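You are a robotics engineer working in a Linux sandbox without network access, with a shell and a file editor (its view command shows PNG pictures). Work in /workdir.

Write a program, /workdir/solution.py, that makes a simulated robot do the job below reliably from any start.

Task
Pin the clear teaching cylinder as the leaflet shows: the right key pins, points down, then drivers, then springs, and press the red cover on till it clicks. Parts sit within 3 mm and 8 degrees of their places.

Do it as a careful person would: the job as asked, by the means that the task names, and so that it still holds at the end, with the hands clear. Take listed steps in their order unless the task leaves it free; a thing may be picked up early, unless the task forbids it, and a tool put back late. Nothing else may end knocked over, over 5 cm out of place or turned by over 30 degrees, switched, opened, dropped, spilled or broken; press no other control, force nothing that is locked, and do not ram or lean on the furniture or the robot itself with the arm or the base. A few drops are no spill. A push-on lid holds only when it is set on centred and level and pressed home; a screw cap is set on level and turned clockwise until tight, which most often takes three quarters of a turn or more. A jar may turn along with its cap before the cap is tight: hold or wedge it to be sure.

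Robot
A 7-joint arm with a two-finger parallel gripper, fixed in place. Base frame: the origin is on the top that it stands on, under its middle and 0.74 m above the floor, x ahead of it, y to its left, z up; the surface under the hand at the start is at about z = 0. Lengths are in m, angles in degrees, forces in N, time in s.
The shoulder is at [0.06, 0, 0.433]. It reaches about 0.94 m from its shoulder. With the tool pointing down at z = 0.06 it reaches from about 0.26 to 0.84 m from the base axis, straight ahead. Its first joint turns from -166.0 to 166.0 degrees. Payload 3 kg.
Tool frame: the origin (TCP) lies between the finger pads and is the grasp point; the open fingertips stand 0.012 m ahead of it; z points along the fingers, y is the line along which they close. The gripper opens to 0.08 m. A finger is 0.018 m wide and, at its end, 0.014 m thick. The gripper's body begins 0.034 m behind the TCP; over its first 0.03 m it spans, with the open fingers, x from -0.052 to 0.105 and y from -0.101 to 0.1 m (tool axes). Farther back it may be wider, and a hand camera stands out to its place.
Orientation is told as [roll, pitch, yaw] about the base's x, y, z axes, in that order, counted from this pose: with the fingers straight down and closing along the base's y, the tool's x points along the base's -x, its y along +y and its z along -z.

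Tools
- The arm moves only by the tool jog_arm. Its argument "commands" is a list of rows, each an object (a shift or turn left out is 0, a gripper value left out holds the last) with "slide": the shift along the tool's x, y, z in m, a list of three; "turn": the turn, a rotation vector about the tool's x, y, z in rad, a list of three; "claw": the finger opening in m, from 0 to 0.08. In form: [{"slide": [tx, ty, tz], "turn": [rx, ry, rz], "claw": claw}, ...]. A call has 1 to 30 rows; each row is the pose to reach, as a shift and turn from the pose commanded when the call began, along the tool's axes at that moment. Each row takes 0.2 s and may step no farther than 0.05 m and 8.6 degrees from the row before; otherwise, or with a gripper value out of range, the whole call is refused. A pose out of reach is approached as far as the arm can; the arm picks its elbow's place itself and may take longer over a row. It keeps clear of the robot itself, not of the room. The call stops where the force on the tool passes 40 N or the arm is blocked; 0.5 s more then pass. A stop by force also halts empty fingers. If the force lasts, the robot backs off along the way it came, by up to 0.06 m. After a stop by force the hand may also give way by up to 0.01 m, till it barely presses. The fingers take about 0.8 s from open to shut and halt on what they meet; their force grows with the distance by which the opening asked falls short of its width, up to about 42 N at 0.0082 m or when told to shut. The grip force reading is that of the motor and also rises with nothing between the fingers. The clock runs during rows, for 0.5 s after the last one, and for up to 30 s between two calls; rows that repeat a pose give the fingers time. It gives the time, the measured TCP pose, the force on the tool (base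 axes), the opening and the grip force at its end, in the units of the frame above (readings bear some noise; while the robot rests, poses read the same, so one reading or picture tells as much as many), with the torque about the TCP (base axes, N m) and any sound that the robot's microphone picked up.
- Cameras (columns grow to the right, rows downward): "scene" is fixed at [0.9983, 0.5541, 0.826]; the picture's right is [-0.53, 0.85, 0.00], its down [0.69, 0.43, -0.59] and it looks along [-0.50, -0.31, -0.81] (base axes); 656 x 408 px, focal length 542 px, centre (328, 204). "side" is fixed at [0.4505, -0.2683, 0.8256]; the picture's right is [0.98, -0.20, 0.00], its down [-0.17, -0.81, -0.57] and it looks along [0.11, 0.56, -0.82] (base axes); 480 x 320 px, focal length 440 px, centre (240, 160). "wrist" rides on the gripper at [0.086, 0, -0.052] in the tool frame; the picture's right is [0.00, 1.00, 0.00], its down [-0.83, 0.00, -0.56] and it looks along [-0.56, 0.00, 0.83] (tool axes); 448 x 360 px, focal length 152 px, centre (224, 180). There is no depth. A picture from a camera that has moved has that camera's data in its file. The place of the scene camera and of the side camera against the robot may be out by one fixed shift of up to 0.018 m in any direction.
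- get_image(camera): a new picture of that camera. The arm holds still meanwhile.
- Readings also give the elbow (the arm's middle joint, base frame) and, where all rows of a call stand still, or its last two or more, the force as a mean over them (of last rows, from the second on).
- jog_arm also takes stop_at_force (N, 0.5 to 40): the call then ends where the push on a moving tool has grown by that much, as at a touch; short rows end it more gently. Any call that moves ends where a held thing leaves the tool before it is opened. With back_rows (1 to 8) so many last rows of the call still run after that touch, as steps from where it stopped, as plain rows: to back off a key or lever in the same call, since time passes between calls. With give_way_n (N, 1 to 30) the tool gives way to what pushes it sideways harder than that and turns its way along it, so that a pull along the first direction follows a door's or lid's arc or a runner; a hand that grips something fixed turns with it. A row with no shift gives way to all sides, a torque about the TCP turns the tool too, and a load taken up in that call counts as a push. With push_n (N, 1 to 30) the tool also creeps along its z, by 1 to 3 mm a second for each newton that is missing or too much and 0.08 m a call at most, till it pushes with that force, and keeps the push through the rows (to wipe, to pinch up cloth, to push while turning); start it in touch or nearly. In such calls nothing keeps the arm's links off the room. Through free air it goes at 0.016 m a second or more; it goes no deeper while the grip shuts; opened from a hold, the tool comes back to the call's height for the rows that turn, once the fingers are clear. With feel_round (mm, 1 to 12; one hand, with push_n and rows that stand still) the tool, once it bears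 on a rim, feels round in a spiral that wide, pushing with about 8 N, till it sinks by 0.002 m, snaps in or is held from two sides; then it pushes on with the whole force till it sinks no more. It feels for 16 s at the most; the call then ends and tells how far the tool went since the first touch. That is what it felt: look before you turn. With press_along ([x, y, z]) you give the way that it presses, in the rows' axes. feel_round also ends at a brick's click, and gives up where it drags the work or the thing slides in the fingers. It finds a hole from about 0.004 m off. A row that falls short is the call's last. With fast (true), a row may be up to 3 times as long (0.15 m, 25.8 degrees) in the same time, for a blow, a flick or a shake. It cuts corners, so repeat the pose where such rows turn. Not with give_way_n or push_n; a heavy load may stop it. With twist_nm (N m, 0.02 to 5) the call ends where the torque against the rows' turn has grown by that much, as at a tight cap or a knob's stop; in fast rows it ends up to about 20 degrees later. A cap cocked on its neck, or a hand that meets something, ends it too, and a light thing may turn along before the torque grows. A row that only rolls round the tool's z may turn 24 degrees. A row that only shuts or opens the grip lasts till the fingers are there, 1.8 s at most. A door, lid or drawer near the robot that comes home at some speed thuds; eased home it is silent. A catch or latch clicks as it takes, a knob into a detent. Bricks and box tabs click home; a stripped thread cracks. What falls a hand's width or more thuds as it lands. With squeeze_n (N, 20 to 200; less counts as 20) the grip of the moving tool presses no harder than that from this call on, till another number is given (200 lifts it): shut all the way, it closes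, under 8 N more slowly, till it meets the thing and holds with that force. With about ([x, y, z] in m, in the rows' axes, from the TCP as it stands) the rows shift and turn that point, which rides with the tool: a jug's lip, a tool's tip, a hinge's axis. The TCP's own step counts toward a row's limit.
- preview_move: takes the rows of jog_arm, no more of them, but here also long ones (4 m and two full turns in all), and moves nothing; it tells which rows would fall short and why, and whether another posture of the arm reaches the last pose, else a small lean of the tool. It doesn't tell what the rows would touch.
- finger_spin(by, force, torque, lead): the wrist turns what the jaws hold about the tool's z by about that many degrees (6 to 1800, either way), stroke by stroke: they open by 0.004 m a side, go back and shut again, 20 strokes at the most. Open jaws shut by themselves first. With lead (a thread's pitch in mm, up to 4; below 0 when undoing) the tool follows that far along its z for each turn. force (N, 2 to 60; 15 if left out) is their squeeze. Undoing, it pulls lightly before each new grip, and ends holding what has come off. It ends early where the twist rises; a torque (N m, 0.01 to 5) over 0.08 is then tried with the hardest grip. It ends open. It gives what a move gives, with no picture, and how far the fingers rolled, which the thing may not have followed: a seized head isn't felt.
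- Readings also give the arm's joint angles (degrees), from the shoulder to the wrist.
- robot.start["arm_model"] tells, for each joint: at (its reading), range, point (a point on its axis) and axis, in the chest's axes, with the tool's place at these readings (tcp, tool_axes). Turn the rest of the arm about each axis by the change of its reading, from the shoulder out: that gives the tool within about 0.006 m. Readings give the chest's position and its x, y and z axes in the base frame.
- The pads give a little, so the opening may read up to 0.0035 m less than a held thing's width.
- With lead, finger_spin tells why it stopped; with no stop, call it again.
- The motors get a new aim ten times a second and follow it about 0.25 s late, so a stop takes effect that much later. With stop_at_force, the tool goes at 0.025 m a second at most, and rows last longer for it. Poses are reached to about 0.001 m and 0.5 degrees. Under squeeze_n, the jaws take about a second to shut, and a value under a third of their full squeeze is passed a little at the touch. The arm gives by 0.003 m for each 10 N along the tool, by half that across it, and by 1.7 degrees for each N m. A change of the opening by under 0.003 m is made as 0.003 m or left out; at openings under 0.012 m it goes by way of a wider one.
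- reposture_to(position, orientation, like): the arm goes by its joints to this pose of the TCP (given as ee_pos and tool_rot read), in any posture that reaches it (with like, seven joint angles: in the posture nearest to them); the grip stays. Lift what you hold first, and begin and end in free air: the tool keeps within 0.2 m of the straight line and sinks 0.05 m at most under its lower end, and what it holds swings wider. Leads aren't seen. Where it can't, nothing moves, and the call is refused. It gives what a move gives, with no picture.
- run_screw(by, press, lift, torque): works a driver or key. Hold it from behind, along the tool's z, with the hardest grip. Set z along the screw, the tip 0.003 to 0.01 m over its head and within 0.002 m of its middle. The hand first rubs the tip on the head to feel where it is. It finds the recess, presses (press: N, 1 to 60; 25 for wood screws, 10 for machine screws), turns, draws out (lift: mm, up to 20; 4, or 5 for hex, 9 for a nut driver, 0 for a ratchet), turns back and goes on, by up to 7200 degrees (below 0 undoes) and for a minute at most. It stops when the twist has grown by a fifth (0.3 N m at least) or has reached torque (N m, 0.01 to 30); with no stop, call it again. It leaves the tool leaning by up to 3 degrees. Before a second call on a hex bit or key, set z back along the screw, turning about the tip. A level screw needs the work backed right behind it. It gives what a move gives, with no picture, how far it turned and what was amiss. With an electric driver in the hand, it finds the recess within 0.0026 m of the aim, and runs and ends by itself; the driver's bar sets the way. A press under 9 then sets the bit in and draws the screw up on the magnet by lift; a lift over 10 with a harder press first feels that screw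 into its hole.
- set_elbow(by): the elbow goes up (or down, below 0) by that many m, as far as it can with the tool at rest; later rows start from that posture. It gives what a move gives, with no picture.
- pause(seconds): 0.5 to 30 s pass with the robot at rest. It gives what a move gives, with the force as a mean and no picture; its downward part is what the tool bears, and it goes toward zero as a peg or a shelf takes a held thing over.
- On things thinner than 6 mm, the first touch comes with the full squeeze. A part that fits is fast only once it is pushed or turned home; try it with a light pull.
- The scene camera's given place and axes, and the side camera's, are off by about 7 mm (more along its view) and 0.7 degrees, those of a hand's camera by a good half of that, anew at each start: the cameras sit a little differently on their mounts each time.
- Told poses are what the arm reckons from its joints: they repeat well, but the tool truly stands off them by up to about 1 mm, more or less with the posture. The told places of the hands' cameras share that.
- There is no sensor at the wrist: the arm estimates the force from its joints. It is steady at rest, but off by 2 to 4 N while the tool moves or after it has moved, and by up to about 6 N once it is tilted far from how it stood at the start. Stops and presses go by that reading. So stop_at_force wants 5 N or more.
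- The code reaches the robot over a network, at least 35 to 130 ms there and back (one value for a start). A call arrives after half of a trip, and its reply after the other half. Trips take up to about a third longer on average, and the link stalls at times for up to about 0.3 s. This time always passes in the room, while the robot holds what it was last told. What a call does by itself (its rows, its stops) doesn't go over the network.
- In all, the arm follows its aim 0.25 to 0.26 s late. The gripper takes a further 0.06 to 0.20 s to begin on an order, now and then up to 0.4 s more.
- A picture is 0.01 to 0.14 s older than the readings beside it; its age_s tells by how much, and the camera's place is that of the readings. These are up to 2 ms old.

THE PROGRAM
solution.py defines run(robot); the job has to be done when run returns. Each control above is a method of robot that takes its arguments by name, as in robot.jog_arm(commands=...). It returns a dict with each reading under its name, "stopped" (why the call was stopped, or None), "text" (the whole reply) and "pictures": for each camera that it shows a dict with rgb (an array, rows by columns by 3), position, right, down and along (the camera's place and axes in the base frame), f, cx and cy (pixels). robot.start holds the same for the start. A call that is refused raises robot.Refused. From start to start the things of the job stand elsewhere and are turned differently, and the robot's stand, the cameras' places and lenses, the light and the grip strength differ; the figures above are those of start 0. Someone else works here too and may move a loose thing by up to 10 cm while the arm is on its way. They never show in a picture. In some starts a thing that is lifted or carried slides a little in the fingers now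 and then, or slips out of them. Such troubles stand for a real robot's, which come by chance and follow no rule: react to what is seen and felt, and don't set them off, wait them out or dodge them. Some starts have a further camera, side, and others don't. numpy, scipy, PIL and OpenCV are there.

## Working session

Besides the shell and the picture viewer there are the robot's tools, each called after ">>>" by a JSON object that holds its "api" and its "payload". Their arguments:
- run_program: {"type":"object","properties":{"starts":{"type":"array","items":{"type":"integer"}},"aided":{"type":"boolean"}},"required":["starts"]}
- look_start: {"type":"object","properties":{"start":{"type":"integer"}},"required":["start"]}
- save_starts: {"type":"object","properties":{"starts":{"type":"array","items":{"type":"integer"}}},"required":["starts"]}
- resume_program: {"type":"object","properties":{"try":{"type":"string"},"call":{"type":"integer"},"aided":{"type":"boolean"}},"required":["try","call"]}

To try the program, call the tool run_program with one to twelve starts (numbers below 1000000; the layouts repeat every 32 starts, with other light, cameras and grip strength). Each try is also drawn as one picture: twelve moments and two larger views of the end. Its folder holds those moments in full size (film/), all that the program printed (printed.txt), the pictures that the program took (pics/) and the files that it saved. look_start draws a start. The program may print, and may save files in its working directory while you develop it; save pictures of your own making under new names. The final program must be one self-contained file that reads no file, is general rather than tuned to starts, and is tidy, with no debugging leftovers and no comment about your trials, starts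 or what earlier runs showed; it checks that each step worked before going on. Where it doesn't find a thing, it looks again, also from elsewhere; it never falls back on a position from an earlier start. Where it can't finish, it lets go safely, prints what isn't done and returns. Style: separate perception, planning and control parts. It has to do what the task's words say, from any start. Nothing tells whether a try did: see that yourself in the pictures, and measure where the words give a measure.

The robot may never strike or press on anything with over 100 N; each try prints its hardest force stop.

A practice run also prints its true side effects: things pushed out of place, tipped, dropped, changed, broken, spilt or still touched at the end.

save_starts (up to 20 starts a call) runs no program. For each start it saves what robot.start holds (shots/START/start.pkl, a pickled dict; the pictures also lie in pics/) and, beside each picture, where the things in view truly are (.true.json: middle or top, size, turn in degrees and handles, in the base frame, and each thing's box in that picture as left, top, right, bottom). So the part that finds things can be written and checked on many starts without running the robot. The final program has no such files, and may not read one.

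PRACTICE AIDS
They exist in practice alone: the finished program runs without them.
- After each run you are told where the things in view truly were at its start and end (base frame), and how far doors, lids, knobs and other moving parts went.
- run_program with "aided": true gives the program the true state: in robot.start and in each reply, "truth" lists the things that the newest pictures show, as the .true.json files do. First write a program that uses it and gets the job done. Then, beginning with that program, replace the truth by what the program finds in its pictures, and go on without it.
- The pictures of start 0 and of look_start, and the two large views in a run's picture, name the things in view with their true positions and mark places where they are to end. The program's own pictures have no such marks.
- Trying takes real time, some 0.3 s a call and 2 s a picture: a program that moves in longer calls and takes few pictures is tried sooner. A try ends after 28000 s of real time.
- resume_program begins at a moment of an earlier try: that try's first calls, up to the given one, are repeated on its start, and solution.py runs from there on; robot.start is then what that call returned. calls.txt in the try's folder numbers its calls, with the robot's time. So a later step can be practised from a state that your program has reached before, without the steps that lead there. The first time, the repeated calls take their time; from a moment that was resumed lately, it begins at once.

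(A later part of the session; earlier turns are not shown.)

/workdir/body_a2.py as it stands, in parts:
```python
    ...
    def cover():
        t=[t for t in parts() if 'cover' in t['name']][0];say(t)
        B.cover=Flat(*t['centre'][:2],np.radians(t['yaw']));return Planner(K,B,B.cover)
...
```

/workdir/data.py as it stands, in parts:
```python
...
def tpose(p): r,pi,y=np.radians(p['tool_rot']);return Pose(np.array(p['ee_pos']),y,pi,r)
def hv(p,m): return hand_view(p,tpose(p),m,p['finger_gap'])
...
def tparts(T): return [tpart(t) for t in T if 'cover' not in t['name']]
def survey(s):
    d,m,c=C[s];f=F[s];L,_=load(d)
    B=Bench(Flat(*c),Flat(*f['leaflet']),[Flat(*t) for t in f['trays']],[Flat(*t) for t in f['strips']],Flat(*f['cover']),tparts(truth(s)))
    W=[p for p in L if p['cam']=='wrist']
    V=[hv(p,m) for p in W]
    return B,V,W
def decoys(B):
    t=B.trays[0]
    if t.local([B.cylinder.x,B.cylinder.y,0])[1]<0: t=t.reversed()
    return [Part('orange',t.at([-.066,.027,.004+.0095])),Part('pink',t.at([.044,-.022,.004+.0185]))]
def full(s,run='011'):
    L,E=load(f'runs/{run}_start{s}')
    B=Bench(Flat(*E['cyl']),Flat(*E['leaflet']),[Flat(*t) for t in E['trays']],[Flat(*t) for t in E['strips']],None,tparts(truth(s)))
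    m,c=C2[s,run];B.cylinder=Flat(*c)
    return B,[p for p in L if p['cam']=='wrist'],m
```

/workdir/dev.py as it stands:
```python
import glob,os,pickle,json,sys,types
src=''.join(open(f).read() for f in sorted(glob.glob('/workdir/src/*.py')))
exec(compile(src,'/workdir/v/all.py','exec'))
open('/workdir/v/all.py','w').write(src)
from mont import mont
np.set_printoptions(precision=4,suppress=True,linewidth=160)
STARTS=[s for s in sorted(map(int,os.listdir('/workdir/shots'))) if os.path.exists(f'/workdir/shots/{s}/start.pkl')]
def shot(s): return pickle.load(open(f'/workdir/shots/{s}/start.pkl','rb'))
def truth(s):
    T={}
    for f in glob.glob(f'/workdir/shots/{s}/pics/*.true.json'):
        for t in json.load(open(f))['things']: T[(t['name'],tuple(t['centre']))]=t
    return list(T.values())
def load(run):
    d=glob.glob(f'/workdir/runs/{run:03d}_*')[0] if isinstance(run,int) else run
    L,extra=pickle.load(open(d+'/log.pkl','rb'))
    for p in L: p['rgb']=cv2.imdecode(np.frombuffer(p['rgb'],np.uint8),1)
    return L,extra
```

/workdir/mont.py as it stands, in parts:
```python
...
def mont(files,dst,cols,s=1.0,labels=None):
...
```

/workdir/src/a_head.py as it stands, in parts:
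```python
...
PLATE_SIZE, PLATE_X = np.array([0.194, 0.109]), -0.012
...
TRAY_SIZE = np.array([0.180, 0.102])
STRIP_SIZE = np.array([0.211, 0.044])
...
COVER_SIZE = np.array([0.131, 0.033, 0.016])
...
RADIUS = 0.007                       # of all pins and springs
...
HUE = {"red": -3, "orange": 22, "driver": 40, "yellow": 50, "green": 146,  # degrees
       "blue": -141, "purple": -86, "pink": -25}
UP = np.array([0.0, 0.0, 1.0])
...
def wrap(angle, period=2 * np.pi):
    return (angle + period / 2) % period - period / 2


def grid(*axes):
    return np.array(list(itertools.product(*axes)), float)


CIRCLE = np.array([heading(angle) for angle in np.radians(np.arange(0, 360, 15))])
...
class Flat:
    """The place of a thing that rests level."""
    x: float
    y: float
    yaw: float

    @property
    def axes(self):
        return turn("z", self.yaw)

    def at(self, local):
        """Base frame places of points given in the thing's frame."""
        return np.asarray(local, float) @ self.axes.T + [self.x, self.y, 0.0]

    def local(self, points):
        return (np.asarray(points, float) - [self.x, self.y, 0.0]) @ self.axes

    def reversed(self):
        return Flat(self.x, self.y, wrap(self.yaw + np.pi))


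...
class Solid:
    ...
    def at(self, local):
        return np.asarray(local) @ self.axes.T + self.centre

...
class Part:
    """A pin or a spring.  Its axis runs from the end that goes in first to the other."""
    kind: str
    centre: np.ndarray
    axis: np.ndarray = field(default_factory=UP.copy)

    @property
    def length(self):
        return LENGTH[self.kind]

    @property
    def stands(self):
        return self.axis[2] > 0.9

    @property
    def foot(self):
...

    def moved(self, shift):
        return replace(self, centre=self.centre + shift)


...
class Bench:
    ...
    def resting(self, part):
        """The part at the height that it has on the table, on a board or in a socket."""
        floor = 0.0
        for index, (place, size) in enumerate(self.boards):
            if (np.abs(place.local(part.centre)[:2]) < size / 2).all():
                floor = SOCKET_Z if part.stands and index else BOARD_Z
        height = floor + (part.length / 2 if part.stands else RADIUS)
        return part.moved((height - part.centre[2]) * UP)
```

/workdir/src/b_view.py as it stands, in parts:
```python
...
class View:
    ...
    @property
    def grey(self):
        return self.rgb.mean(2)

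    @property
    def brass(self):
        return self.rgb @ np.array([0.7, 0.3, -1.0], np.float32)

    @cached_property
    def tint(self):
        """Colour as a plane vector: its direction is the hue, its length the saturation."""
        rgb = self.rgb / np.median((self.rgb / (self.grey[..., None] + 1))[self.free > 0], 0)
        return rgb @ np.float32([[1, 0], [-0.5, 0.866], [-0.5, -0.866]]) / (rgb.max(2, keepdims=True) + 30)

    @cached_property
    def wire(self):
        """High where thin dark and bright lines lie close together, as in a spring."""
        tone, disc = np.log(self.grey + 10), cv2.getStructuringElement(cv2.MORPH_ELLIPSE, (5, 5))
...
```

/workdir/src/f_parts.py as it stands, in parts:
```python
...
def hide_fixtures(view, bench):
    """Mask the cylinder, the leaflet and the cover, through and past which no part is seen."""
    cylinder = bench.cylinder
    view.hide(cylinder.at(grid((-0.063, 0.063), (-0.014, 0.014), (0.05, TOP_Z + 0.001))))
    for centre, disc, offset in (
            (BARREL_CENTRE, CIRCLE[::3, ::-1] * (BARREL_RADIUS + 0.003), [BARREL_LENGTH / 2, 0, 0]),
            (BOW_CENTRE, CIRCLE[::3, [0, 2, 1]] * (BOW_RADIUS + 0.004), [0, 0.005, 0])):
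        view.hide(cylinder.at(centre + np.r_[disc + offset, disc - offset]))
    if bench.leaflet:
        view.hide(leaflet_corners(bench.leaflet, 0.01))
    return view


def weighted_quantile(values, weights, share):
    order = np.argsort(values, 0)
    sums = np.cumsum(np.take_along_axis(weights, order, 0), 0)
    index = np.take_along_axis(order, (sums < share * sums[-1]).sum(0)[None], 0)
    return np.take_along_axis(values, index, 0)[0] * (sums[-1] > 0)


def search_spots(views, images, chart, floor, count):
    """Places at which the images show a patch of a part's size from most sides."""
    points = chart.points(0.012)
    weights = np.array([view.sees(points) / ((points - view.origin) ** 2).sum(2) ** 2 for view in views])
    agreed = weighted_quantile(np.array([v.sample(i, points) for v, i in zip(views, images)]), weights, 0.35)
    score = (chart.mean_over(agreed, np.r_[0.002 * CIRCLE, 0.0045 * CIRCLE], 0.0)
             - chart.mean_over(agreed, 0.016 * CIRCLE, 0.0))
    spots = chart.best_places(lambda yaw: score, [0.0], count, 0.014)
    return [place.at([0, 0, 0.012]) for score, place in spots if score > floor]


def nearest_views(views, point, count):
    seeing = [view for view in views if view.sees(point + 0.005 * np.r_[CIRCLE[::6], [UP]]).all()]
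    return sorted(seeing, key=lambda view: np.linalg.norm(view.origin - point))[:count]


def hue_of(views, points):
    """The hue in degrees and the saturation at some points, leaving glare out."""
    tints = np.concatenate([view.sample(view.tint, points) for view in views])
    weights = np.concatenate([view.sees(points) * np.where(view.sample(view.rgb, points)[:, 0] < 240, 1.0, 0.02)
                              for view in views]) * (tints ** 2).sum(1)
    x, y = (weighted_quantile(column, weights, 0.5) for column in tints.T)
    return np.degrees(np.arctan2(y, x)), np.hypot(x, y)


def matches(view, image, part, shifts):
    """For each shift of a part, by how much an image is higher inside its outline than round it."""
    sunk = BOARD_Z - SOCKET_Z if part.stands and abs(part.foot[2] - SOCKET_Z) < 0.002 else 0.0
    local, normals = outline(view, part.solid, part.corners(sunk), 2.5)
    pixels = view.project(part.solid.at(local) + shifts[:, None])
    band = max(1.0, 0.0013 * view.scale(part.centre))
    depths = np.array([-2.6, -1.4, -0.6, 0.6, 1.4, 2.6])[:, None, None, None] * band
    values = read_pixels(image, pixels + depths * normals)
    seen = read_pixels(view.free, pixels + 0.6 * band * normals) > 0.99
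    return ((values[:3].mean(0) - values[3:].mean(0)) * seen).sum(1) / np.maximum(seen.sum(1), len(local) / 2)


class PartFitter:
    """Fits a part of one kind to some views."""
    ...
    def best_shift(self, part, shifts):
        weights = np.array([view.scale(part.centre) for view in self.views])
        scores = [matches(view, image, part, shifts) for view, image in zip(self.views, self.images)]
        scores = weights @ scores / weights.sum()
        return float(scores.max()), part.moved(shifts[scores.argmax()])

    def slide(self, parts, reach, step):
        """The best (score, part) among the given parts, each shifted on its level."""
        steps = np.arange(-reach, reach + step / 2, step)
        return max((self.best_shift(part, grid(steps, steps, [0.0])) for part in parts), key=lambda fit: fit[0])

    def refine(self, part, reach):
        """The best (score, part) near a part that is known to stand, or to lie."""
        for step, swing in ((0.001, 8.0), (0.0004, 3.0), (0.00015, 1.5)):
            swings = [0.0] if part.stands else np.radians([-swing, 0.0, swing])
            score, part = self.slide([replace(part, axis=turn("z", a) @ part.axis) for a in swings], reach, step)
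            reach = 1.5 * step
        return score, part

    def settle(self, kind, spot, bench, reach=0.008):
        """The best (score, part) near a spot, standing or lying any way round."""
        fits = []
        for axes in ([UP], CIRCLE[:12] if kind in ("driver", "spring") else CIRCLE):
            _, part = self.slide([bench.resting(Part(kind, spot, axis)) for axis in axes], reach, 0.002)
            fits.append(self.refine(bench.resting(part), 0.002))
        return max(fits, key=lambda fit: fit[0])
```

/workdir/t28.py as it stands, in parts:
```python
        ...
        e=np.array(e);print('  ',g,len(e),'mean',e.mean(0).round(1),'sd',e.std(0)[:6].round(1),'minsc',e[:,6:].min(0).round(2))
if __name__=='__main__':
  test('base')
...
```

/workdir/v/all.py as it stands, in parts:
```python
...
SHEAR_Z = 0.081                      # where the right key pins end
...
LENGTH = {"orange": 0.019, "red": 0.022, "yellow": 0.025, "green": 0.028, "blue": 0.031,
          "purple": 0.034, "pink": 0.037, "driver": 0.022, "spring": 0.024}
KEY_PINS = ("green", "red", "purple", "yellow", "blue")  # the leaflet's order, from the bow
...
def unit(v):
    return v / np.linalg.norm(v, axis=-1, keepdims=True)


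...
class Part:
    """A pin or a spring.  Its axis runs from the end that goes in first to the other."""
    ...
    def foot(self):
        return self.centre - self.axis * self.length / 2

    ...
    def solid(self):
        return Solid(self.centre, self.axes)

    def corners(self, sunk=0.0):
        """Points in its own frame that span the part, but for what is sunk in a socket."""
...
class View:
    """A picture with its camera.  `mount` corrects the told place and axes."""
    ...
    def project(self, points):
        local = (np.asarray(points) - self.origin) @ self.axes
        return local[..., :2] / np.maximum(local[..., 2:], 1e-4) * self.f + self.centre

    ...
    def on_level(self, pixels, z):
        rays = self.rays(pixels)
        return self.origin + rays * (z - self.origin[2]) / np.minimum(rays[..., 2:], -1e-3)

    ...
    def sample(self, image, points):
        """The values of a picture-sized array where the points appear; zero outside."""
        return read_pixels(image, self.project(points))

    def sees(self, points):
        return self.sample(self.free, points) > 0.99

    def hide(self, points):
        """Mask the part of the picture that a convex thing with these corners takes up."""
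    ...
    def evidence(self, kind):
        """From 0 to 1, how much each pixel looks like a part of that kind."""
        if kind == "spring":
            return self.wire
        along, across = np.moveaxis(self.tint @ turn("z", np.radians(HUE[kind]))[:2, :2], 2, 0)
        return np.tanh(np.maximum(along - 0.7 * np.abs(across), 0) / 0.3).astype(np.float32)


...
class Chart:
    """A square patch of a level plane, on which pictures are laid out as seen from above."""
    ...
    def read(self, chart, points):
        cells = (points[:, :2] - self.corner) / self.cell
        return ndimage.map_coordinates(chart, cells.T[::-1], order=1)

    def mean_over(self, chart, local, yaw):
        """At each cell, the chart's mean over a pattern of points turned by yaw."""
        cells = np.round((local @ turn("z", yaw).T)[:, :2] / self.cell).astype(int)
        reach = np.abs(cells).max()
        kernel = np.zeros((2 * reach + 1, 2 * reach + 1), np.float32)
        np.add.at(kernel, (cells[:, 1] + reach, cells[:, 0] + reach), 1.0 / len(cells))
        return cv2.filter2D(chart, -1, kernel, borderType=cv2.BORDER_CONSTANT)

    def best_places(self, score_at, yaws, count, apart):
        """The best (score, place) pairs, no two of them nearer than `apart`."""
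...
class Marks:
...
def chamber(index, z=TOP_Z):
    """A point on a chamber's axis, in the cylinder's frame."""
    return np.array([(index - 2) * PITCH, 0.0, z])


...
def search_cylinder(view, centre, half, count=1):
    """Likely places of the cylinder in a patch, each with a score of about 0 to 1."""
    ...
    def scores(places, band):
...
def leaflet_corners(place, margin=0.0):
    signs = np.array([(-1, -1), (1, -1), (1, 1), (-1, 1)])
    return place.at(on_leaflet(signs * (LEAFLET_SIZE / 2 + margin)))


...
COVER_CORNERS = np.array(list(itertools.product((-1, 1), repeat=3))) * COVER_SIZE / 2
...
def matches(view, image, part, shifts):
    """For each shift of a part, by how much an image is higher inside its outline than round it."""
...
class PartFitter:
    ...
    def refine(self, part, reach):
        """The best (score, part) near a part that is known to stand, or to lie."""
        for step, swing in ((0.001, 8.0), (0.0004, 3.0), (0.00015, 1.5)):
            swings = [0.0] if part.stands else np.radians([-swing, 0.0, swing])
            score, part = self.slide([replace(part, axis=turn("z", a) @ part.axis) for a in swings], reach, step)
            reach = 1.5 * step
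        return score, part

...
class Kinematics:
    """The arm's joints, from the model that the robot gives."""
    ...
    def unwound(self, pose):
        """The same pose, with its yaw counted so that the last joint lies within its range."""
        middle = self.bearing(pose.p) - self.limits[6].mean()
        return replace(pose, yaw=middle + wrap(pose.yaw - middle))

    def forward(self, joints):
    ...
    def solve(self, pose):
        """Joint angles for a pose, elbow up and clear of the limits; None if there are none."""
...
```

```bash
cd /workdir && python3 - <<'E'
s=open('src/f_parts.py').read()
s=s.replace('''        view.hide(leaflet_corners(bench.leaflet, 0.01))
''','''        view.hide(leaflet_corners(bench.leaflet, 0.01))
    if bench.cover:
        view.hide(bench.cover.at(COVER_CORNERS * [1.04, 1.15, 1.2] + COVER_SIZE[2] / 2 * UP))
''')
s=s.replace('''    points = chart.points(0.012)
    weights = np.array([view.sees(points) / ((points - view.origin) ** 2).sum(2) ** 2 for view in views])
    agreed = weighted_quantile(np.array([v.sample(i, points) for v, i in zip(views, images)]), weights, 0.35)
    score = (chart.mean_over(agreed, np.r_[0.002 * CIRCLE, 0.0045 * CIRCLE], 0.0)
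             - chart.mean_over(agreed, 0.016 * CIRCLE, 0.0))
    spots = chart.best_places(lambda yaw: score, [0.0], count, 0.014)
''','''    scores = []
    for points in (chart.points(0.011), chart.points(0.022)):
        weights = np.array([view.sees(points) / ((points - view.origin) ** 2).sum(2) ** 2 for view in views])
        agreed = weighted_quantile(np.array([v.sample(i, points) for v, i in zip(views, images)]), weights, 0.35)
        scores.append(chart.mean_over(agreed, np.r_[0.002 * CIRCLE, 0.0045 * CIRCLE], 0.0)
                      - chart.mean_over(agreed, 0.016 * CIRCLE, 0.0))
    spots = chart.best_places(lambda yaw: np.maximum(*scores), [0.0], count, 0.014)
''')
s+='''

def colour_of(views, part):
    """The hue in degrees and the saturation of a part's upper end."""
    return hue_of(views, part.head - np.linspace(0.001, 0.012, 5)[:, None] * part.axis)


def nearest_kind(hue):
    return min(HUE, key=lambda kind: abs(wrap(HUE[kind] - hue, 360)))


def find_parts(views, bench, centre, half):
    """The pins and springs that some views show in a patch of the table."""
    chart, parts = Chart(centre, half, 0.002), []
    colours = [np.linalg.norm(view.tint, axis=2) for view in views]
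    spots = [(spot, False) for spot in search_spots(views, colours, chart, 0.06, 25)]
    spots += [(spot, True) for spot in search_spots(views, [view.wire for view in views], chart, 0.12, 40)]
    for spot, wiry in spots:
        near = nearest_views(views, spot, 6)
        if len(near) < min(2, len(views)) or any(part.covers(spot) for part in parts):
            continue
        kind = "spring" if wiry else nearest_kind(hue_of(near, spot + grid([0], [0], [0, 0.004, 0.008]))[0])
        part = PartFitter(near, kind).settle(kind, spot, bench)
        part.hue, saturation = colour_of(near, part)
        if wiry and any(place.covers(part.centre, size) for place, size in bench.dark_boards):
            part.score /= 2  # the printed figures look like wire, too
        if (part.score > 0.2 and (saturation < 0.3 if wiry else saturation > 0.2)
                and not any(other.covers(part.centre) for other in parts)):
            parts.append(part if wiry else bench.resting(replace(part, kind=nearest_kind(part.hue))))
    return parts
'''
s=s.replace('''        return float(scores.max()), part.moved(shifts[scores.argmax()])
''','''        return replace(part.moved(shifts[scores.argmax()]), score=float(scores.max()))
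''').replace("key=lambda fit: fit[0]","key=lambda fit: fit.score").replace("score, part = self.slide","part = self.slide").replace("return score, part\n","return part\n").replace("_, part = self.slide","part = self.slide")
s=s.replace("The best (score, part) among the given parts","The best fit among the given parts").replace("The best (score, part) near","The best fit near")
open('src/f_parts.py','w').write(s)
s=open('src/a_head.py').read()
s=s.replace('''    axis: np.ndarray = field(default_factory=UP.copy)
''','''    axis: np.ndarray = field(default_factory=UP.copy)
    score: float = 0.0  # how well it fits the pictures
    hue: float = 0.0
''')
s=s.replace('''    def moved(self, shift):
        return replace(self, centre=self.centre + shift)
''','''    def covers(self, point):
        """Whether a point lies so near, seen from above, that no other part can be there."""
        along = np.clip((point - self.centre) @ self.axis, -self.length / 2, self.length / 2)
        return np.linalg.norm((self.centre + along * self.axis - point)[:2]) < 1.6 * RADIUS

    def moved(self, shift):
        return replace(self, centre=self.centre + shift)
''')
s=s.replace('''    def reversed(self):''','''    def covers(self, point, size):
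        return bool((np.abs(self.local(point)[:2]) < size[:2] / 2).all())

    def reversed(self):''')
s=s.replace('''    @property
    def boards(self):
        """(place, size) of the cylinder's plate, the tray and the strips."""
        plate = Flat(*self.cylinder.at([PLATE_X, 0, 0])[:2], self.cylinder.yaw)
        return [(plate, PLATE_SIZE), *((t, TRAY_SIZE) for t in self.trays), *((s, STRIP_SIZE) for s in self.strips)]
''','''    @property
    def dark_boards(self):
        """(place, size) of the cylinder's plate and the tray."""
        plate = Flat(*self.cylinder.at([PLATE_X, 0, 0])[:2], self.cylinder.yaw)
        return [(plate, PLATE_SIZE)] + [(tray, TRAY_SIZE) for tray in self.trays]

    @property
    def boards(self):
        return self.dark_boards + [(strip, STRIP_SIZE) for strip in self.strips]
''').replace("if (np.abs(place.local(part.centre)[:2]) < size / 2).all():","if place.covers(part.centre, size):")
open('src/a_head.py','w').write(s)
E
cat > t27.py <<'E'
from data import *
import time
def report(s,found,T):
    o=[];err=[];yl=[];sp=[]
    for q in T:
        p=min(found,key=lambda p:np.linalg.norm(q.centre-p.centre));d=np.linalg.norm(q.centre-p.centre)
        if d>.012: o.append('MISS '+q.kind);continue
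        if (p.kind!=q.kind and {p.kind,q.kind}!={'yellow','driver'}) or p.stands!=q.stands or d>.003: o.append('BAD %s/%s %d%d %.1f'%(p.kind,q.kind,p.stands,q.stands,d*1e3))
        if not q.stands: o.append('lie %.1fmm %.0fdeg'%(d*1e3,np.degrees(np.arccos(min(1,abs(p.axis@q.axis))))))
        if q.kind in('yellow','driver'): yl.append('%s%d'%(q.kind[0],p.hue))
        if q.kind=='spring': sp.append(round(p.score,2))
        else: err.append((d,p.score))
    fp=['%s%s%.2f'%(p.kind[:2],'' if p.stands else '_',p.score) for p in found if min(np.linalg.norm(q.centre-p.centre) for q in T)>.012]
    print(s,'max %.1f minsc %.2f'%(max(e[0] for e in err)*1e3,min(e[1] for e in err)),*yl,sorted(sp),o,'FP',*sorted(fp,key=lambda f:-float(f[-4:]))[:6],len(fp))
if __name__=='__main__':
  for s in (map(int,sys.argv[1:]) if sys.argv[1:] else C):
    B,V,W=survey(s);T=B.parts+decoys(B);t0=time.time()
    V=[hide_fixtures(v,B) for v in V]
    report(s,find_parts(V,B,[B.cylinder.x,B.cylinder.y],.42),T)
E
time python3 t27.py
```

```text
1 max 2.4 minsc 0.38 d42 d40 d41 y49 d40 d39 [0.59, 0.61, 0.61, 0.63, 0.65] ['MISS pink'] FP sp0.26 sp_0.25 sp0.25 sp_0.23 sp_0.23 sp_0.21 7
10 max 1.6 minsc 0.33 d40 d40 d40 y49 d36 d42 [0.6, 0.64, 0.67, 0.69, 0.7] ['lie 1.0mm 0deg', 'MISS pink'] FP sp_0.34 sp0.22 sp_0.21 sp_0.21 4
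13 max 1.9 minsc 0.37 d38 d39 d42 y51 d37 d36 [0.62, 0.66, 0.67, 0.68, 0.7] ['lie 0.2mm 0deg', 'MISS pink'] FP sp0.27 sp0.26 sp0.26 sp_0.24 sp0.24 sp_0.20 6
14 max 2.3 minsc 0.34 d40 d40 d42 y42 d41 d38 [0.61, 0.63, 0.65, 0.68, 0.76] ['lie 0.2mm 1deg', 'MISS pink'] FP sp_0.40 sp0.26 sp0.26 sp_0.21 sp_0.21 sp_0.20 6
15 max 2.7 minsc 0.24 d40 d40 d41 y48 d38 d43 [0.37, 0.42, 0.43, 0.46, 0.47] [] FP sp_0.21 1
16 max 2.1 minsc 0.38 d38 d39 d39 y46 d39 d38 [0.54, 0.54, 0.55, 0.62, 0.69] ['lie 0.5mm 1deg', 'MISS pink'] FP sp_0.36 sp0.34 sp0.32 sp0.32 sp0.29 sp_0.23 9
17 max 2.0 minsc 0.33 d40 d42 d40 y48 d38 d36 [0.48, 0.59, 0.64, 0.64, 0.71] ['MISS pink'] FP sp_0.25 sp0.24 sp_0.23 sp0.22 sp_0.21 sp_0.20 6
20 max 1.7 minsc 0.33 d39 d39 d37 y47 d39 d34 [0.43, 0.48, 0.53, 0.61, 0.64] ['lie 1.0mm 2deg', 'MISS pink'] FP sp_0.22 sp0.21 sp_0.21 sp0.20 4
21 max 2.1 minsc 0.36 d38 d38 d41 y47 d34 d33 [0.45, 0.52, 0.55, 0.56, 0.59] ['MISS purple', 'MISS pink'] FP sp_0.45 sp0.26 sp0.25 sp0.24 sp0.22 sp_0.21 7
38 max 2.1 minsc 0.36 d40 d40 d39 y49 d36 d35 [0.5, 0.57, 0.64, 0.65, 0.71] ['lie 0.5mm 1deg', 'MISS pink'] FP sp0.24 sp_0.23 sp0.23 sp0.23 sp0.21 sp_0.20 7
4 max 2.9 minsc 0.38 d40 d41 d39 y48 d40 d37 [0.52, 0.57, 0.59, 0.61, 0.66] ['MISS pink'] FP sp0.34 sp0.33 sp_0.33 sp_0.24 sp_0.22 sp_0.21 6
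8 max 1.6 minsc 0.37 d41 d41 d41 y51 d39 d37 [0.56, 0.6, 0.62, 0.66, 0.7] ['MISS pink'] FP sp0.26 sp_0.25 sp_0.24 sp0.23 sp0.22 sp_0.21 7
real	0m43.235s
user	0m42.972s
sys	0m0.734s
```

```bash
cd /workdir && python3 - <<'E'
b=open('src/b_view.py').read()
old=b[b.index('        rgb = self.rgb / np.median('):b.index('    @cached_property\n    def wire')]
b=b.replace(old,'''        tint = self.rgb @ np.float32([[1, 0], [-0.5, 0.866], [-0.5, -0.866]])
        grey = self.grey
        levels, sample = grey[self.free > 0][::5], tint[self.free > 0][::5]
        bands = np.array_split(np.argsort(levels), 6)[:5]
        for channel in (0, 1):  # most things are grey: take off the cast that they have at each brightness
            tint[..., channel] -= np.interp(grey, [np.median(levels[band]) for band in bands],
                                            [np.median(sample[band, channel]) for band in bands])
        return tint / (self.rgb.max(2, keepdims=True) + 10)

''')
open('src/b_view.py','w').write(b)
s=open('src/f_parts.py').read()
s=s.replace("for points in (chart.points(0.011), chart.points(0.022)):","for points in map(chart.points, heights):").replace("np.maximum(*scores)","np.max(scores, 0)").replace("def search_spots(views, images, chart, floor, count)","def search_spots(views, images, chart, heights, floor, count)")
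s=s.replace("colours, chart, 0.06, 25","colours, chart, (0.011, 0.021, 0.031), 0.06, 25").replace("for view in views], chart, 0.12, 40","for view in views], chart, (0.011, 0.019), 0.12, 40")
open('src/f_parts.py','w').write(s)
E
python3 t27.py;  cat > t30.py <<'E'
from data import *
import collections
H=collections.defaultdict(list)
for s in C:
    B,V,W=survey(s);V=[hide_fixtures(v,B) for v in V]
    for q in B.parts+decoys(B):
        n=nearest_views(V,q.centre,6)
        H[q.kind].append([*colour_of(n,q),*hue_of(n,q.centre*[1,1,0]+grid([0],[0],[.012,.016,.02]))])
for k,h in H.items(): print(k,np.min(h,0).round(2),np.median(h,0).round(2),np.max(h,0).round(2))
E
python3 t30.py
```

```text
1 max 2.4 minsc 0.31 d41 d41 d41 y51 d39 d39 [0.59, 0.61, 0.61, 0.63, 0.65] [] FP sp0.26 sp_0.25 sp0.25 sp_0.23 sp_0.21 sp_0.20 6
10 max 1.9 minsc 0.35 d39 d38 d38 y48 d36 d42 [0.6, 0.64, 0.67, 0.69, 0.7] ['lie 1.0mm 0deg', 'MISS pink'] FP sp_0.35 sp0.22 sp_0.21 sp_0.21 4
13 max 2.9 minsc 0.34 d39 d39 d40 y45 d37 d35 [0.62, 0.66, 0.67, 0.68, 0.7] ['lie 0.2mm 0deg', 'MISS pink'] FP sp0.27 sp0.26 sp0.26 sp_0.24 sp0.24 sp_0.20 6
14 max 1.0 minsc 0.35 d41 d41 d44 y47 d42 d39 [0.61, 0.63, 0.65, 0.68, 0.76] ['lie 0.2mm 1deg'] FP sp_0.41 sp0.27 sp0.26 sp0.26 sp0.26 sp_0.21 8
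15 max 2.6 minsc 0.32 d39 d40 d39 y48 d37 d41 [0.37, 0.42, 0.43, 0.46, 0.47] [] FP sp_0.21 1
16 max 1.7 minsc 0.45 d39 d41 d40 y46 d38 d38 [0.54, 0.54, 0.55, 0.62, 0.69] ['lie 0.5mm 1deg', 'MISS pink'] FP sp_0.38 sp0.34 sp0.32 sp0.32 sp0.29 sp_0.26 10
17 max 2.9 minsc 0.27 d40 d41 d37 y48 d36 d35 [0.48, 0.59, 0.64, 0.64, 0.71] [] FP sp_0.25 sp0.24 sp_0.23 sp_0.23 sp0.22 sp_0.21 7
20 max 3.0 minsc 0.30 d40 d39 d36 y49 d39 d35 [0.43, 0.48, 0.53, 0.61, 0.64] ['lie 1.0mm 2deg'] FP sp_0.22 sp0.21 sp_0.21 sp0.20 4
21 max 3.3 minsc 0.30 d39 d38 d41 y47 d36 d35 [0.45, 0.52, 0.55, 0.56, 0.59] ['BAD pink/pink 11 3.3'] FP sp_0.45 sp0.26 sp0.25 sp0.24 sp0.22 sp_0.21 7
38 max 2.3 minsc 0.31 d41 d43 d39 y50 d37 d38 [0.5, 0.57, 0.64, 0.65, 0.71] ['lie 0.5mm 1deg'] FP sp0.24 sp_0.23 sp0.23 sp0.23 sp0.21 sp_0.20 7
4 max 2.8 minsc 0.28 d40 d42 d39 y47 d41 d39 [0.52, 0.57, 0.59, 0.61, 0.66] [] FP sp_0.38 sp0.34 sp0.33 sp_0.24 sp_0.22 sp_0.21 6
8 max 2.8 minsc 0.32 d41 d39 d38 y44 d37 d39 [0.56, 0.6, 0.62, 0.66, 0.7] ['MISS pink'] FP sp0.26 sp_0.25 sp_0.24 sp0.23 sp0.22 sp_0.21 7
green [140.59   0.52 140.78   0.47] [141.91   0.55 145.24   0.49] [143.85   0.57 151.85   0.53]
driver [35.48  0.37 35.49  0.36] [39.75  0.41 39.12  0.41] [44.1   0.46 43.02  0.45]
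spring [-156.12    0.01 -175.79    0.01] [-140.61    0.08 -143.05    0.07] [172.82   0.2   50.34   0.2 ]
red [-3.96  0.56 -5.14  0.53] [-2.28  0.61 -2.78  0.56] [-1.18  0.64 -1.65  0.61]
purple [ -86.96    0.38 -121.27    0.26] [-83.67   0.4  -91.79   0.32] [-81.44   0.44 -84.07   0.42]
yellow [45.65  0.42 42.28  0.43] [48.54  0.5  46.3   0.47] [51.22  0.64 48.28  0.58]
blue [-144.31    0.52 -142.29    0.4 ] [-141.13    0.54 -140.49    0.47] [-139.11    0.59 -138.76    0.53]
orange [18.75  0.46 15.05  0.47] [20.79  0.53 20.67  0.53] [24.64  0.59 24.67  0.59]
pink [-25.34   0.27 -94.61   0.15] [-23.32   0.29 -40.34   0.17] [-21.21   0.31 -24.96   0.27]
```

```bash
cd /workdir && python3 - <<'E'
s=open('src/f_parts.py').read()
old=s[s.index('def hue_of'):s.index('def matches')]
s=s.replace(old,'''def colour_at(views, points):
    """The hue in degrees and the saturation of the strongest colour at some points, glare left out."""
    tints = np.concatenate([view.sample(view.tint, points) for view in views])
    brightness = np.concatenate([view.sample(view.rgb, points).max(1) * view.sees(points) for view in views])
    weights = (tints ** 2).sum(1) * np.where(brightness < 240, brightness, brightness / 50)
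    x, y = (weighted_quantile(column, weights, 0.5) for column in tints.T)
    return np.degrees(np.arctan2(y, x)), np.hypot(x, y)


''')
old=s[s.index('def colour_of'):]
s=s.replace(old,'''def colour_of(views, part):
    return colour_at(views, part.head - np.linspace(0.001, 0.012, 5)[:, None] * part.axis)


def nearest_kind(hue):
    return min(HUE, key=lambda kind: abs(wrap(HUE[kind] - hue, 360)))


def fit_pin(views, spot, bench):
    """The coloured pin or the driver at a spot; None if there is none."""
    kind = nearest_kind(colour_at(views, spot + np.linspace(-0.004, 0.026, 9)[:, None] * UP)[0])
    for _ in range(2):
        part = PartFitter(views, kind).settle(kind, spot, bench)
        hue, saturation = colour_of(views, part)
        kind, spot = nearest_kind(hue), part.centre
        if kind == part.kind:
            break
    part.yellowness = hue + 50 * saturation
    return part if part.score > 0.2 and saturation > 0.22 else None


def fit_spring(views, spot, bench):
    part = PartFitter(views, "spring").settle("spring", spot, bench)
    if any(place.covers(part.centre, size) for place, size in bench.dark_boards):
        part.score /= 2  # the figures printed there look like wire, too
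    return part if part.score > 0.2 and colour_of(views, part)[1] < 0.3 else None


def find_parts(views, bench, centre, half):
    """The pins and springs that some views show in a patch of the table."""
    chart, parts = Chart(centre, half, 0.002), []
    colours, wires = [np.linalg.norm(view.tint, axis=2) for view in views], [view.wire for view in views]
    for fit, spots in ((fit_pin, search_spots(views, colours, chart, (0.011, 0.021, 0.031), 0.06, 30)),
                       (fit_spring, search_spots(views, wires, chart, (0.011, 0.019), 0.12, 40))):
        for spot in spots:
            near = nearest_views(views, spot, 6)
            if len(near) >= min(2, len(views)) and not any(part.covers(spot) for part in parts):
                part = fit(near, spot, bench)
                if part and not any(other.covers(part.centre) for other in parts):
                    parts.append(part)
    return parts
''')
open('src/f_parts.py','w').write(s)
s=open('src/a_head.py').read().replace("    hue: float = 0.0\n","    yellowness: float = 0.0\n")
open('src/a_head.py','w').write(s)
E
sed -i 's/p.hue/p.yellowness/' t27.py; python3 t27.py
```

```text
1 max 2.4 minsc 0.31 d62 d63 d62 y79 d60 d60 [0.59, 0.61, 0.61, 0.63, 0.65] [] FP sp0.26 sp_0.25 sp0.25 sp_0.23 sp_0.21 sp_0.20 6
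10 max 3.6 minsc 0.26 d59 d57 d57 y77 d55 d60 [0.6, 0.64, 0.67, 0.69, 0.7] ['lie 1.0mm 0deg', 'BAD pink/pink 11 3.6'] FP sp_0.35 sp0.22 sp_0.21 sp_0.21 4
13 max 1.9 minsc 0.28 d60 d59 d62 y75 d57 d55 [0.62, 0.66, 0.67, 0.68, 0.7] ['lie 0.2mm 0deg'] FP sp0.27 sp0.26 sp0.26 sp_0.24 sp0.24 sp_0.20 6
14 max 1.0 minsc 0.35 d63 d64 d65 y68 d65 d61 [0.61, 0.63, 0.65, 0.68, 0.76] ['lie 0.2mm 1deg'] FP sp_0.41 sp0.27 sp0.26 sp0.26 sp0.26 sp_0.21 8
15 max 2.6 minsc 0.32 d62 d62 d60 y81 d58 d64 [0.37, 0.42, 0.43, 0.46, 0.47] [] FP sp_0.21 1
16 max 2.3 minsc 0.31 d61 d63 d61 y70 d58 d59 [0.54, 0.54, 0.55, 0.62, 0.69] ['lie 0.5mm 1deg'] FP sp_0.38 sp0.34 sp0.32 sp0.32 sp0.29 sp_0.26 10
17 max 2.3 minsc 0.27 d60 d61 d59 y73 d56 d54 [0.48, 0.59, 0.64, 0.64, 0.71] [] FP sp_0.25 sp0.24 sp_0.23 sp_0.23 sp0.22 sp_0.21 7
20 max 3.0 minsc 0.30 d62 d59 d56 y74 d59 d55 [0.43, 0.48, 0.53, 0.61, 0.64] ['lie 1.0mm 2deg'] FP sp_0.22 sp0.21 sp_0.21 sp0.20 4
21 max 3.3 minsc 0.30 d59 d59 d63 y73 d56 d56 [0.45, 0.52, 0.55, 0.56, 0.59] ['BAD pink/pink 11 3.3'] FP sp_0.45 sp0.26 sp0.25 sp0.24 sp0.22 sp_0.21 7
38 max 2.3 minsc 0.31 d61 d65 d61 y80 d59 d61 [0.5, 0.57, 0.64, 0.65, 0.71] ['lie 0.5mm 1deg'] FP sp0.24 sp_0.23 sp0.23 sp0.23 sp0.21 sp_0.20 7
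4 max 2.8 minsc 0.28 d62 d64 d61 y81 d66 d62 [0.52, 0.57, 0.59, 0.61, 0.66] [] FP sp_0.38 sp0.34 sp0.33 sp_0.24 sp_0.22 sp_0.21 6
8 max 2.8 minsc 0.28 d61 d60 d57 y74 d57 d60 [0.56, 0.6, 0.62, 0.66, 0.7] [] FP sp0.26 sp_0.25 sp_0.24 sp0.23 sp0.22 sp_0.21 7
```

```bash
cd /workdir && cat > t30.py <<'E'
from data import *
print([ (s,[p.kind[0] for p in tparts(truth(s)) if p.foot[2]<.002 and p.kind!='spring']) for s in STARTS])
def feats(n,q,B):
    f=PartFitter(n,'yellow');r=[f.refine(B.resting(replace(q,kind=k)),.003) for k in('yellow','driver')]
    h,sa=colour_at(n,r[1].head-np.linspace(.008,.012,4)[:,None]*UP)
    return '%s%s %+.0f %.0f/%.0f'%(q.kind[0],'S' if q.foot[2]>.002 else 'T',(r[0].score/r[1].score-1)*100,h,h+50*sa)
for s in C:
    B,V,W=survey(s);V=[hide_fixtures(v,B) for v in V]
    print(s,*[feats(nearest_views(V,q.centre,6),q,B) for q in sorted(B.parts,key=lambda p:p.kind)[::-1] if q.kind in('yellow','driver')],sep=' | ')
from t28 import cases
for s in(0,16,20,21):
    B=full(s)[0]
    print(s,*[feats(vs,q,B) for s_,t,q,vs in cases if s_==s and q.kind in('yellow','driver')],sep=' | ')
E
python3 t30.py
```

```text
[(0, ['p', 'b']), (1, ['p', 'b']), (2, ['p', 'b', 'd']), (3, ['p', 'b', 'd']), (4, ['g', 'p', 'b']), (5, ['p', 'b', 'd']), (7, ['b', 'd']), (8, ['p', 'b']), (9, ['b']), (10, ['p', 'b', 'd']), (11, ['p', 'b']), (12, ['b']), (13, ['p', 'b', 'd']), (14, ['p', 'b', 'd']), (15, ['p', 'b']), (16, ['p', 'b', 'd']), (17, ['b', 'd']), (18, ['g', 'p', 'b', 'd']), (19, ['g', 'p', 'b', 'd']), (20, ['p', 'b']), (21, ['g', 'd', 'd']), (38, ['d', 'p', 'b'])]
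1 | yS +14 49/75 | dS -8 42/63 | dS -6 39/61 | dS -4 41/62 | dS -7 41/63 | dS -8 42/63
10 | yS +11 49/77 | dT +5 42/59 | dS -8 39/58 | dS -7 38/58 | dS -6 38/58 | dS -8 38/59
13 | yS +13 44/66 | dT +2 36/55 | dS -7 38/58 | dS -8 38/59 | dS -6 38/59 | dS -6 37/57
14 | yS +14 48/69 | dT -6 38/60 | dS -5 43/65 | dS -6 42/64 | dS -6 41/64 | dS -8 41/64
15 | yS +13 51/81 | dS -7 41/64 | dS -7 40/61 | dS -7 40/61 | dS -4 40/62 | dS -3 40/63
16 | yS +12 47/69 | dT -1 39/59 | dS -5 39/61 | dS -6 40/61 | dS -8 41/62 | dS -7 40/62
17 | yS +17 49/74 | dT -2 37/55 | dS -9 37/57 | dS -9 38/58 | dS -7 41/61 | dS -6 39/60
20 | yS +13 46/70 | dS -9 37/56 | dS -4 39/58 | dS -7 37/56 | dS -6 39/59 | dS -5 40/61
21 | yS +10 45/69 | dT -1 37/57 | dT +1 37/57 | dS -6 43/64 | dS -8 38/60 | dS -9 40/60
38 | yS +12 44/71 | dS -8 39/61 | dS -7 39/61 | dS -6 40/62 | dS -5 44/65 | dT -3 40/60
4 | yS +13 47/75 | dS -8 40/62 | dS -7 43/66 | dS -5 40/62 | dS -5 42/65 | dS -5 41/63
8 | yS +14 48/76 | dS -9 40/60 | dS -8 39/57 | dS -8 37/57 | dS -10 38/58 | dS -7 40/60
0 | yS +13 56/75 | dS -4 44/64 | dS -6 45/67 | dS -9 43/61 | dS -9 46/67 | dS -5 43/65
16 | yS +14 35/47 | dS -4 41/61 | dS -4 40/62 | dS -4 38/59 | dS -7 40/61 | dT -9 44/66
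20 | yS +14 36/52 | dS -6 39/60 | dS -9 35/53 | dS -6 38/58 | dS -6 45/66 | dS -10 38/58
21 | yS +12 38/59 | dS -6 41/61 | dS -8 41/61 | dS -8 41/61 | dT -3 42/64 | dT -7 41/64
```

```bash
cd /workdir && python3 - <<'E'
s=open('src/f_parts.py').read()
s=s.replace('''    part.yellowness = hue + 50 * saturation
    return part if part.score > 0.2 and saturation > 0.22 else None
''','''    if part.score < 0.2 or saturation < 0.22:
        return None
    if kind in ("yellow", "driver"):  # alike in hue, but the key pin is brighter and longer
        fitter = PartFitter(views, kind)
        pin, driver = (fitter.refine(bench.resting(replace(part, kind=k)), 0.003) for k in ("yellow", "driver"))
        yellowness = hue + 50 * saturation + 100 * (pin.score / driver.score - 1)
        part = replace(pin if yellowness > 72 else driver, yellowness=yellowness)
    return part
''')
open('src/f_parts.py','w').write(s)
E
python3 t27.py | cut -d'[' -f1 | tr '\n' ';'; cat > t31.py <<'E'
from data import *
o=[]
for s in STARTS:
    sc=View(shot(s)['pictures']['scene']);c=search_cylinder(sc,sc.on_level(sc.centre,0.05),0.4)[0][1]
    o.append((s,*(c.local([0,0,0])[:2]*100).round().astype(int).tolist()))
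print('\nbase in cyl frame',o)
for s in(0,16,20,21):
    B,W,m=full(s);K=Kinematics(shot(s));R=[]
    for p in W:
        q=np.radians(p['joint angles']);pts=K.forward(q)[2]
        sh,el,wr=pts[1],pts[3],pts[5];ax=unit(wr-sh);e=el-sh-((el-sh)@ax)*ax;side=unit(np.cross(UP,ax))
        j=K.solve(K.unwound(tpose(p)));el0=K.forward(j)[2][3] if j is not None else el*np.nan
        R.append((np.degrees(np.arcsin(unit(e)@side)),B.cylinder.local(el)[1],B.cylinder.local(el0)[1],B.cylinder.local(wr)[1],p['tag']))
    a=np.array([r[:4] for r in R]);print(s,'swivel',np.percentile(a[:,0],[0,10,50,90,100]).round(),'elbow v max',a[:,1].max().round(2),R[a[:,1].argmax()][4],'ideal',np.nanmax(a[:,2]).round(2),'wrist',a[:,3].max().round(2),'leaflet v',B.cylinder.local(leaflet_corners(Flat(*F[s]['leaflet']) if s in F else B.leaflet))[:,1].round(2))
E
python3 t31.py
```

```text
1 max 2.4 minsc 0.31 d56 d57 d58 y94 d55 d53 ;10 max 3.6 minsc 0.26 d53 d52 d51 y91 d48 d65 ;13 max 2.0 minsc 0.28 d54 d55 d54 y91 d50 d57 ;14 max 1.0 minsc 0.35 d56 d58 d59 y81 d61 d55 ;15 max 2.6 minsc 0.32 d59 d58 d54 y94 d52 d58 ;16 max 2.3 minsc 0.31 d54 d56 d55 y82 d54 d58 ;17 max 2.3 minsc 0.27 d55 d55 d51 y90 d49 d53 ;20 max 3.0 minsc 0.30 d58 d54 d50 y87 d55 d47 ;21 max 3.3 minsc 0.30 d51 d53 d58 y83 d57 d56 ;38 max 2.3 minsc 0.31 d58 d61 d55 y93 d52 d53 ;4 max 2.8 minsc 0.28 d58 d60 d56 y94 d58 d55 ;8 max 2.8 minsc 0.28 d55 d51 d50 y88 d50 d52 ;
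base in cyl frame [(0, -58, 6), (1, -56, 23), (2, -52, 15), (3, -55, 8), (4, -56, 18), (5, -61, 5), (7, -53, 10), (8, 57, -14), (9, -57, 11), (10, -54, 10), (11, -47, 18), (12, -52, 4), (13, -51, 14), (14, -50, 11), (15, -53, 22), (16, -56, 15), (17, 59, 8), (18, -52, 16), (19, -50, 13), (20, 52, 13), (21, -61, 8), (38, -52, 13)]
0 swivel [-36. -24. -16.  -4.   7.] elbow v max 0.02 cal ideal 0.05 wrist 0.07 leaflet v [0.14 0.2  0.35 0.29]
16 swivel [-13. -10.   0.  17.  21.] elbow v max 0.17 pre 14 ideal 0.15 wrist 0.15 leaflet v [0.11 0.25 0.39 0.25]
20 swivel [-49. -12.  -7.  13.  21.] elbow v max 0.37 open 10 ideal 0.2 wrist 0.16 leaflet v [0.17 0.21 0.36 0.32]
21 swivel [-30. -15. -11.   0.   7.] elbow v max 0.06 pre 8 ideal 0.1 wrist 0.16 leaflet v [0.24 0.14 0.28 0.39]
```

```bash
cd /workdir && cat > t32.py <<'E'
from data import *
def seated(kind,k,cyl):
    foot={'driver':SHEAR_Z,'spring':SHEAR_Z+.022}.get(kind,SHEAR_Z-LENGTH[kind])
    return Part(kind,cyl.at(chamber(k,foot+LENGTH[kind]/2)))
def fill(v,p):
    pts=p.head-np.linspace(.001,.016,8)[:,None,None]*UP+np.array([[0,0,0],*(.004*CIRCLE[::4])])
    return (v.sample(v.evidence(p.kind),pts)*v.sees(pts)).mean()
ims=[];lab=[]
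for s in(0,16,20,21):
    B,W,m=full(s);o=[]
    for n,kind in enumerate(KEY_PINS+('driver',)*5+('spring',)*5):
        p=seated(kind,n%5,B.cylinder)
        a,b=[hv([w for w in W if w['tag']==f'{t} {n}'][-1],m) for t in('hover','after')]
        o.append('%s %.2f>%.2f (%.2f>%.2f)'%(kind[0],fill(a,p),fill(b,p),*[matches(v,v.evidence(kind),p,np.zeros((1,3)))[0] for v in(a,b)]))
        if n in(3,7,12) :
            for v in(a,b):
                x,y=v.project(p.centre).astype(int);im=v.rgb.astype(np.uint8).copy();cv2.polylines(im,[cv2.convexHull(v.project(p.solid.at(p.corners())).round().astype(np.int32))],True,(255,0,255));ims.append(im[max(0,y-45):y+55,x-50:x+50]);lab.append(f'{s} {n}')
    print(s,*o,sep='|')
mont(ims,'v/a.png',6,2.6,lab)
E
python3 t32.py
```

```text
0|g 0.01>0.58 (0.00>0.31)|r 0.10>0.82 (0.02>0.43)|p 0.00>0.57 (-0.00>0.27)|y 0.03>0.72 (0.04>0.33)|b 0.06>0.65 (-0.00>0.37)|d 0.05>0.41 (0.06>0.18)|d 0.12>0.51 (0.03>0.17)|d 0.00>0.51 (-0.08>0.19)|d 0.50>0.52 (0.28>0.15)|d 0.00>0.55 (-0.04>0.21)|s 0.51>0.99 (-0.22>0.13)|s 0.54>0.99 (-0.17>0.15)|s 0.50>0.99 (-0.24>0.12)|s 0.66>0.99 (0.04>0.15)|s 0.45>0.99 (-0.13>0.19)
16|g 0.00>0.53 (0.00>0.32)|r 0.05>0.82 (-0.01>0.43)|p 0.00>0.58 (-0.00>0.30)|y 0.04>0.77 (0.03>0.42)|b 0.02>0.65 (-0.01>0.35)|d 0.00>0.61 (-0.04>0.28)|d 0.06>0.58 (0.06>0.23)|d 0.00>0.60 (-0.01>0.28)|d 0.22>0.59 (0.21>0.23)|d 0.00>0.54 (-0.07>0.15)|s 0.73>0.69 (-0.03>-0.02)|s 0.56>1.00 (-0.24>0.18)|s 0.53>1.00 (-0.26>0.23)|s 0.52>1.00 (-0.27>0.22)|s 0.62>1.00 (-0.21>0.22)
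20|g 0.00>0.48 (0.00>0.26)|r 0.07>0.83 (-0.01>0.45)|p 0.01>0.70 (-0.00>0.35)|y 0.07>0.75 (0.08>0.37)|b 0.07>0.82 (-0.00>0.32)|d 0.00>0.63 (-0.03>0.28)|d 0.08>0.59 (0.09>0.22)|d 0.00>0.63 (-0.04>0.26)|d 0.27>0.62 (0.26>0.23)|d 0.00>0.64 (-0.04>0.27)|s 0.54>0.77 (0.02>0.20)|s 0.71>0.87 (-0.06>0.12)|s 0.43>0.79 (-0.10>-0.08)|s 0.63>0.77 (-0.12>0.09)|s 0.35>0.83 (-0.16>-0.07)
21|g 0.00>0.62 (-0.00>0.35)|r 0.10>0.82 (0.02>0.38)|p 0.02>0.58 (-0.00>0.26)|y 0.05>0.75 (0.06>0.36)|b 0.07>0.69 (0.01>0.32)|d 0.01>0.57 (-0.04>0.20)|d 0.10>0.59 (0.07>0.24)|d 0.00>0.55 (-0.02>0.20)|d 0.51>0.53 (0.26>0.13)|d 0.00>0.59 (-0.03>0.22)|s 0.45>0.83 (-0.04>0.19)|s 0.38>0.88 (-0.18>0.16)|s 0.46>0.90 (-0.13>0.18)|s 0.49>0.91 (-0.15>0.19)|s 0.43>0.88 (-0.20>0.33)
```

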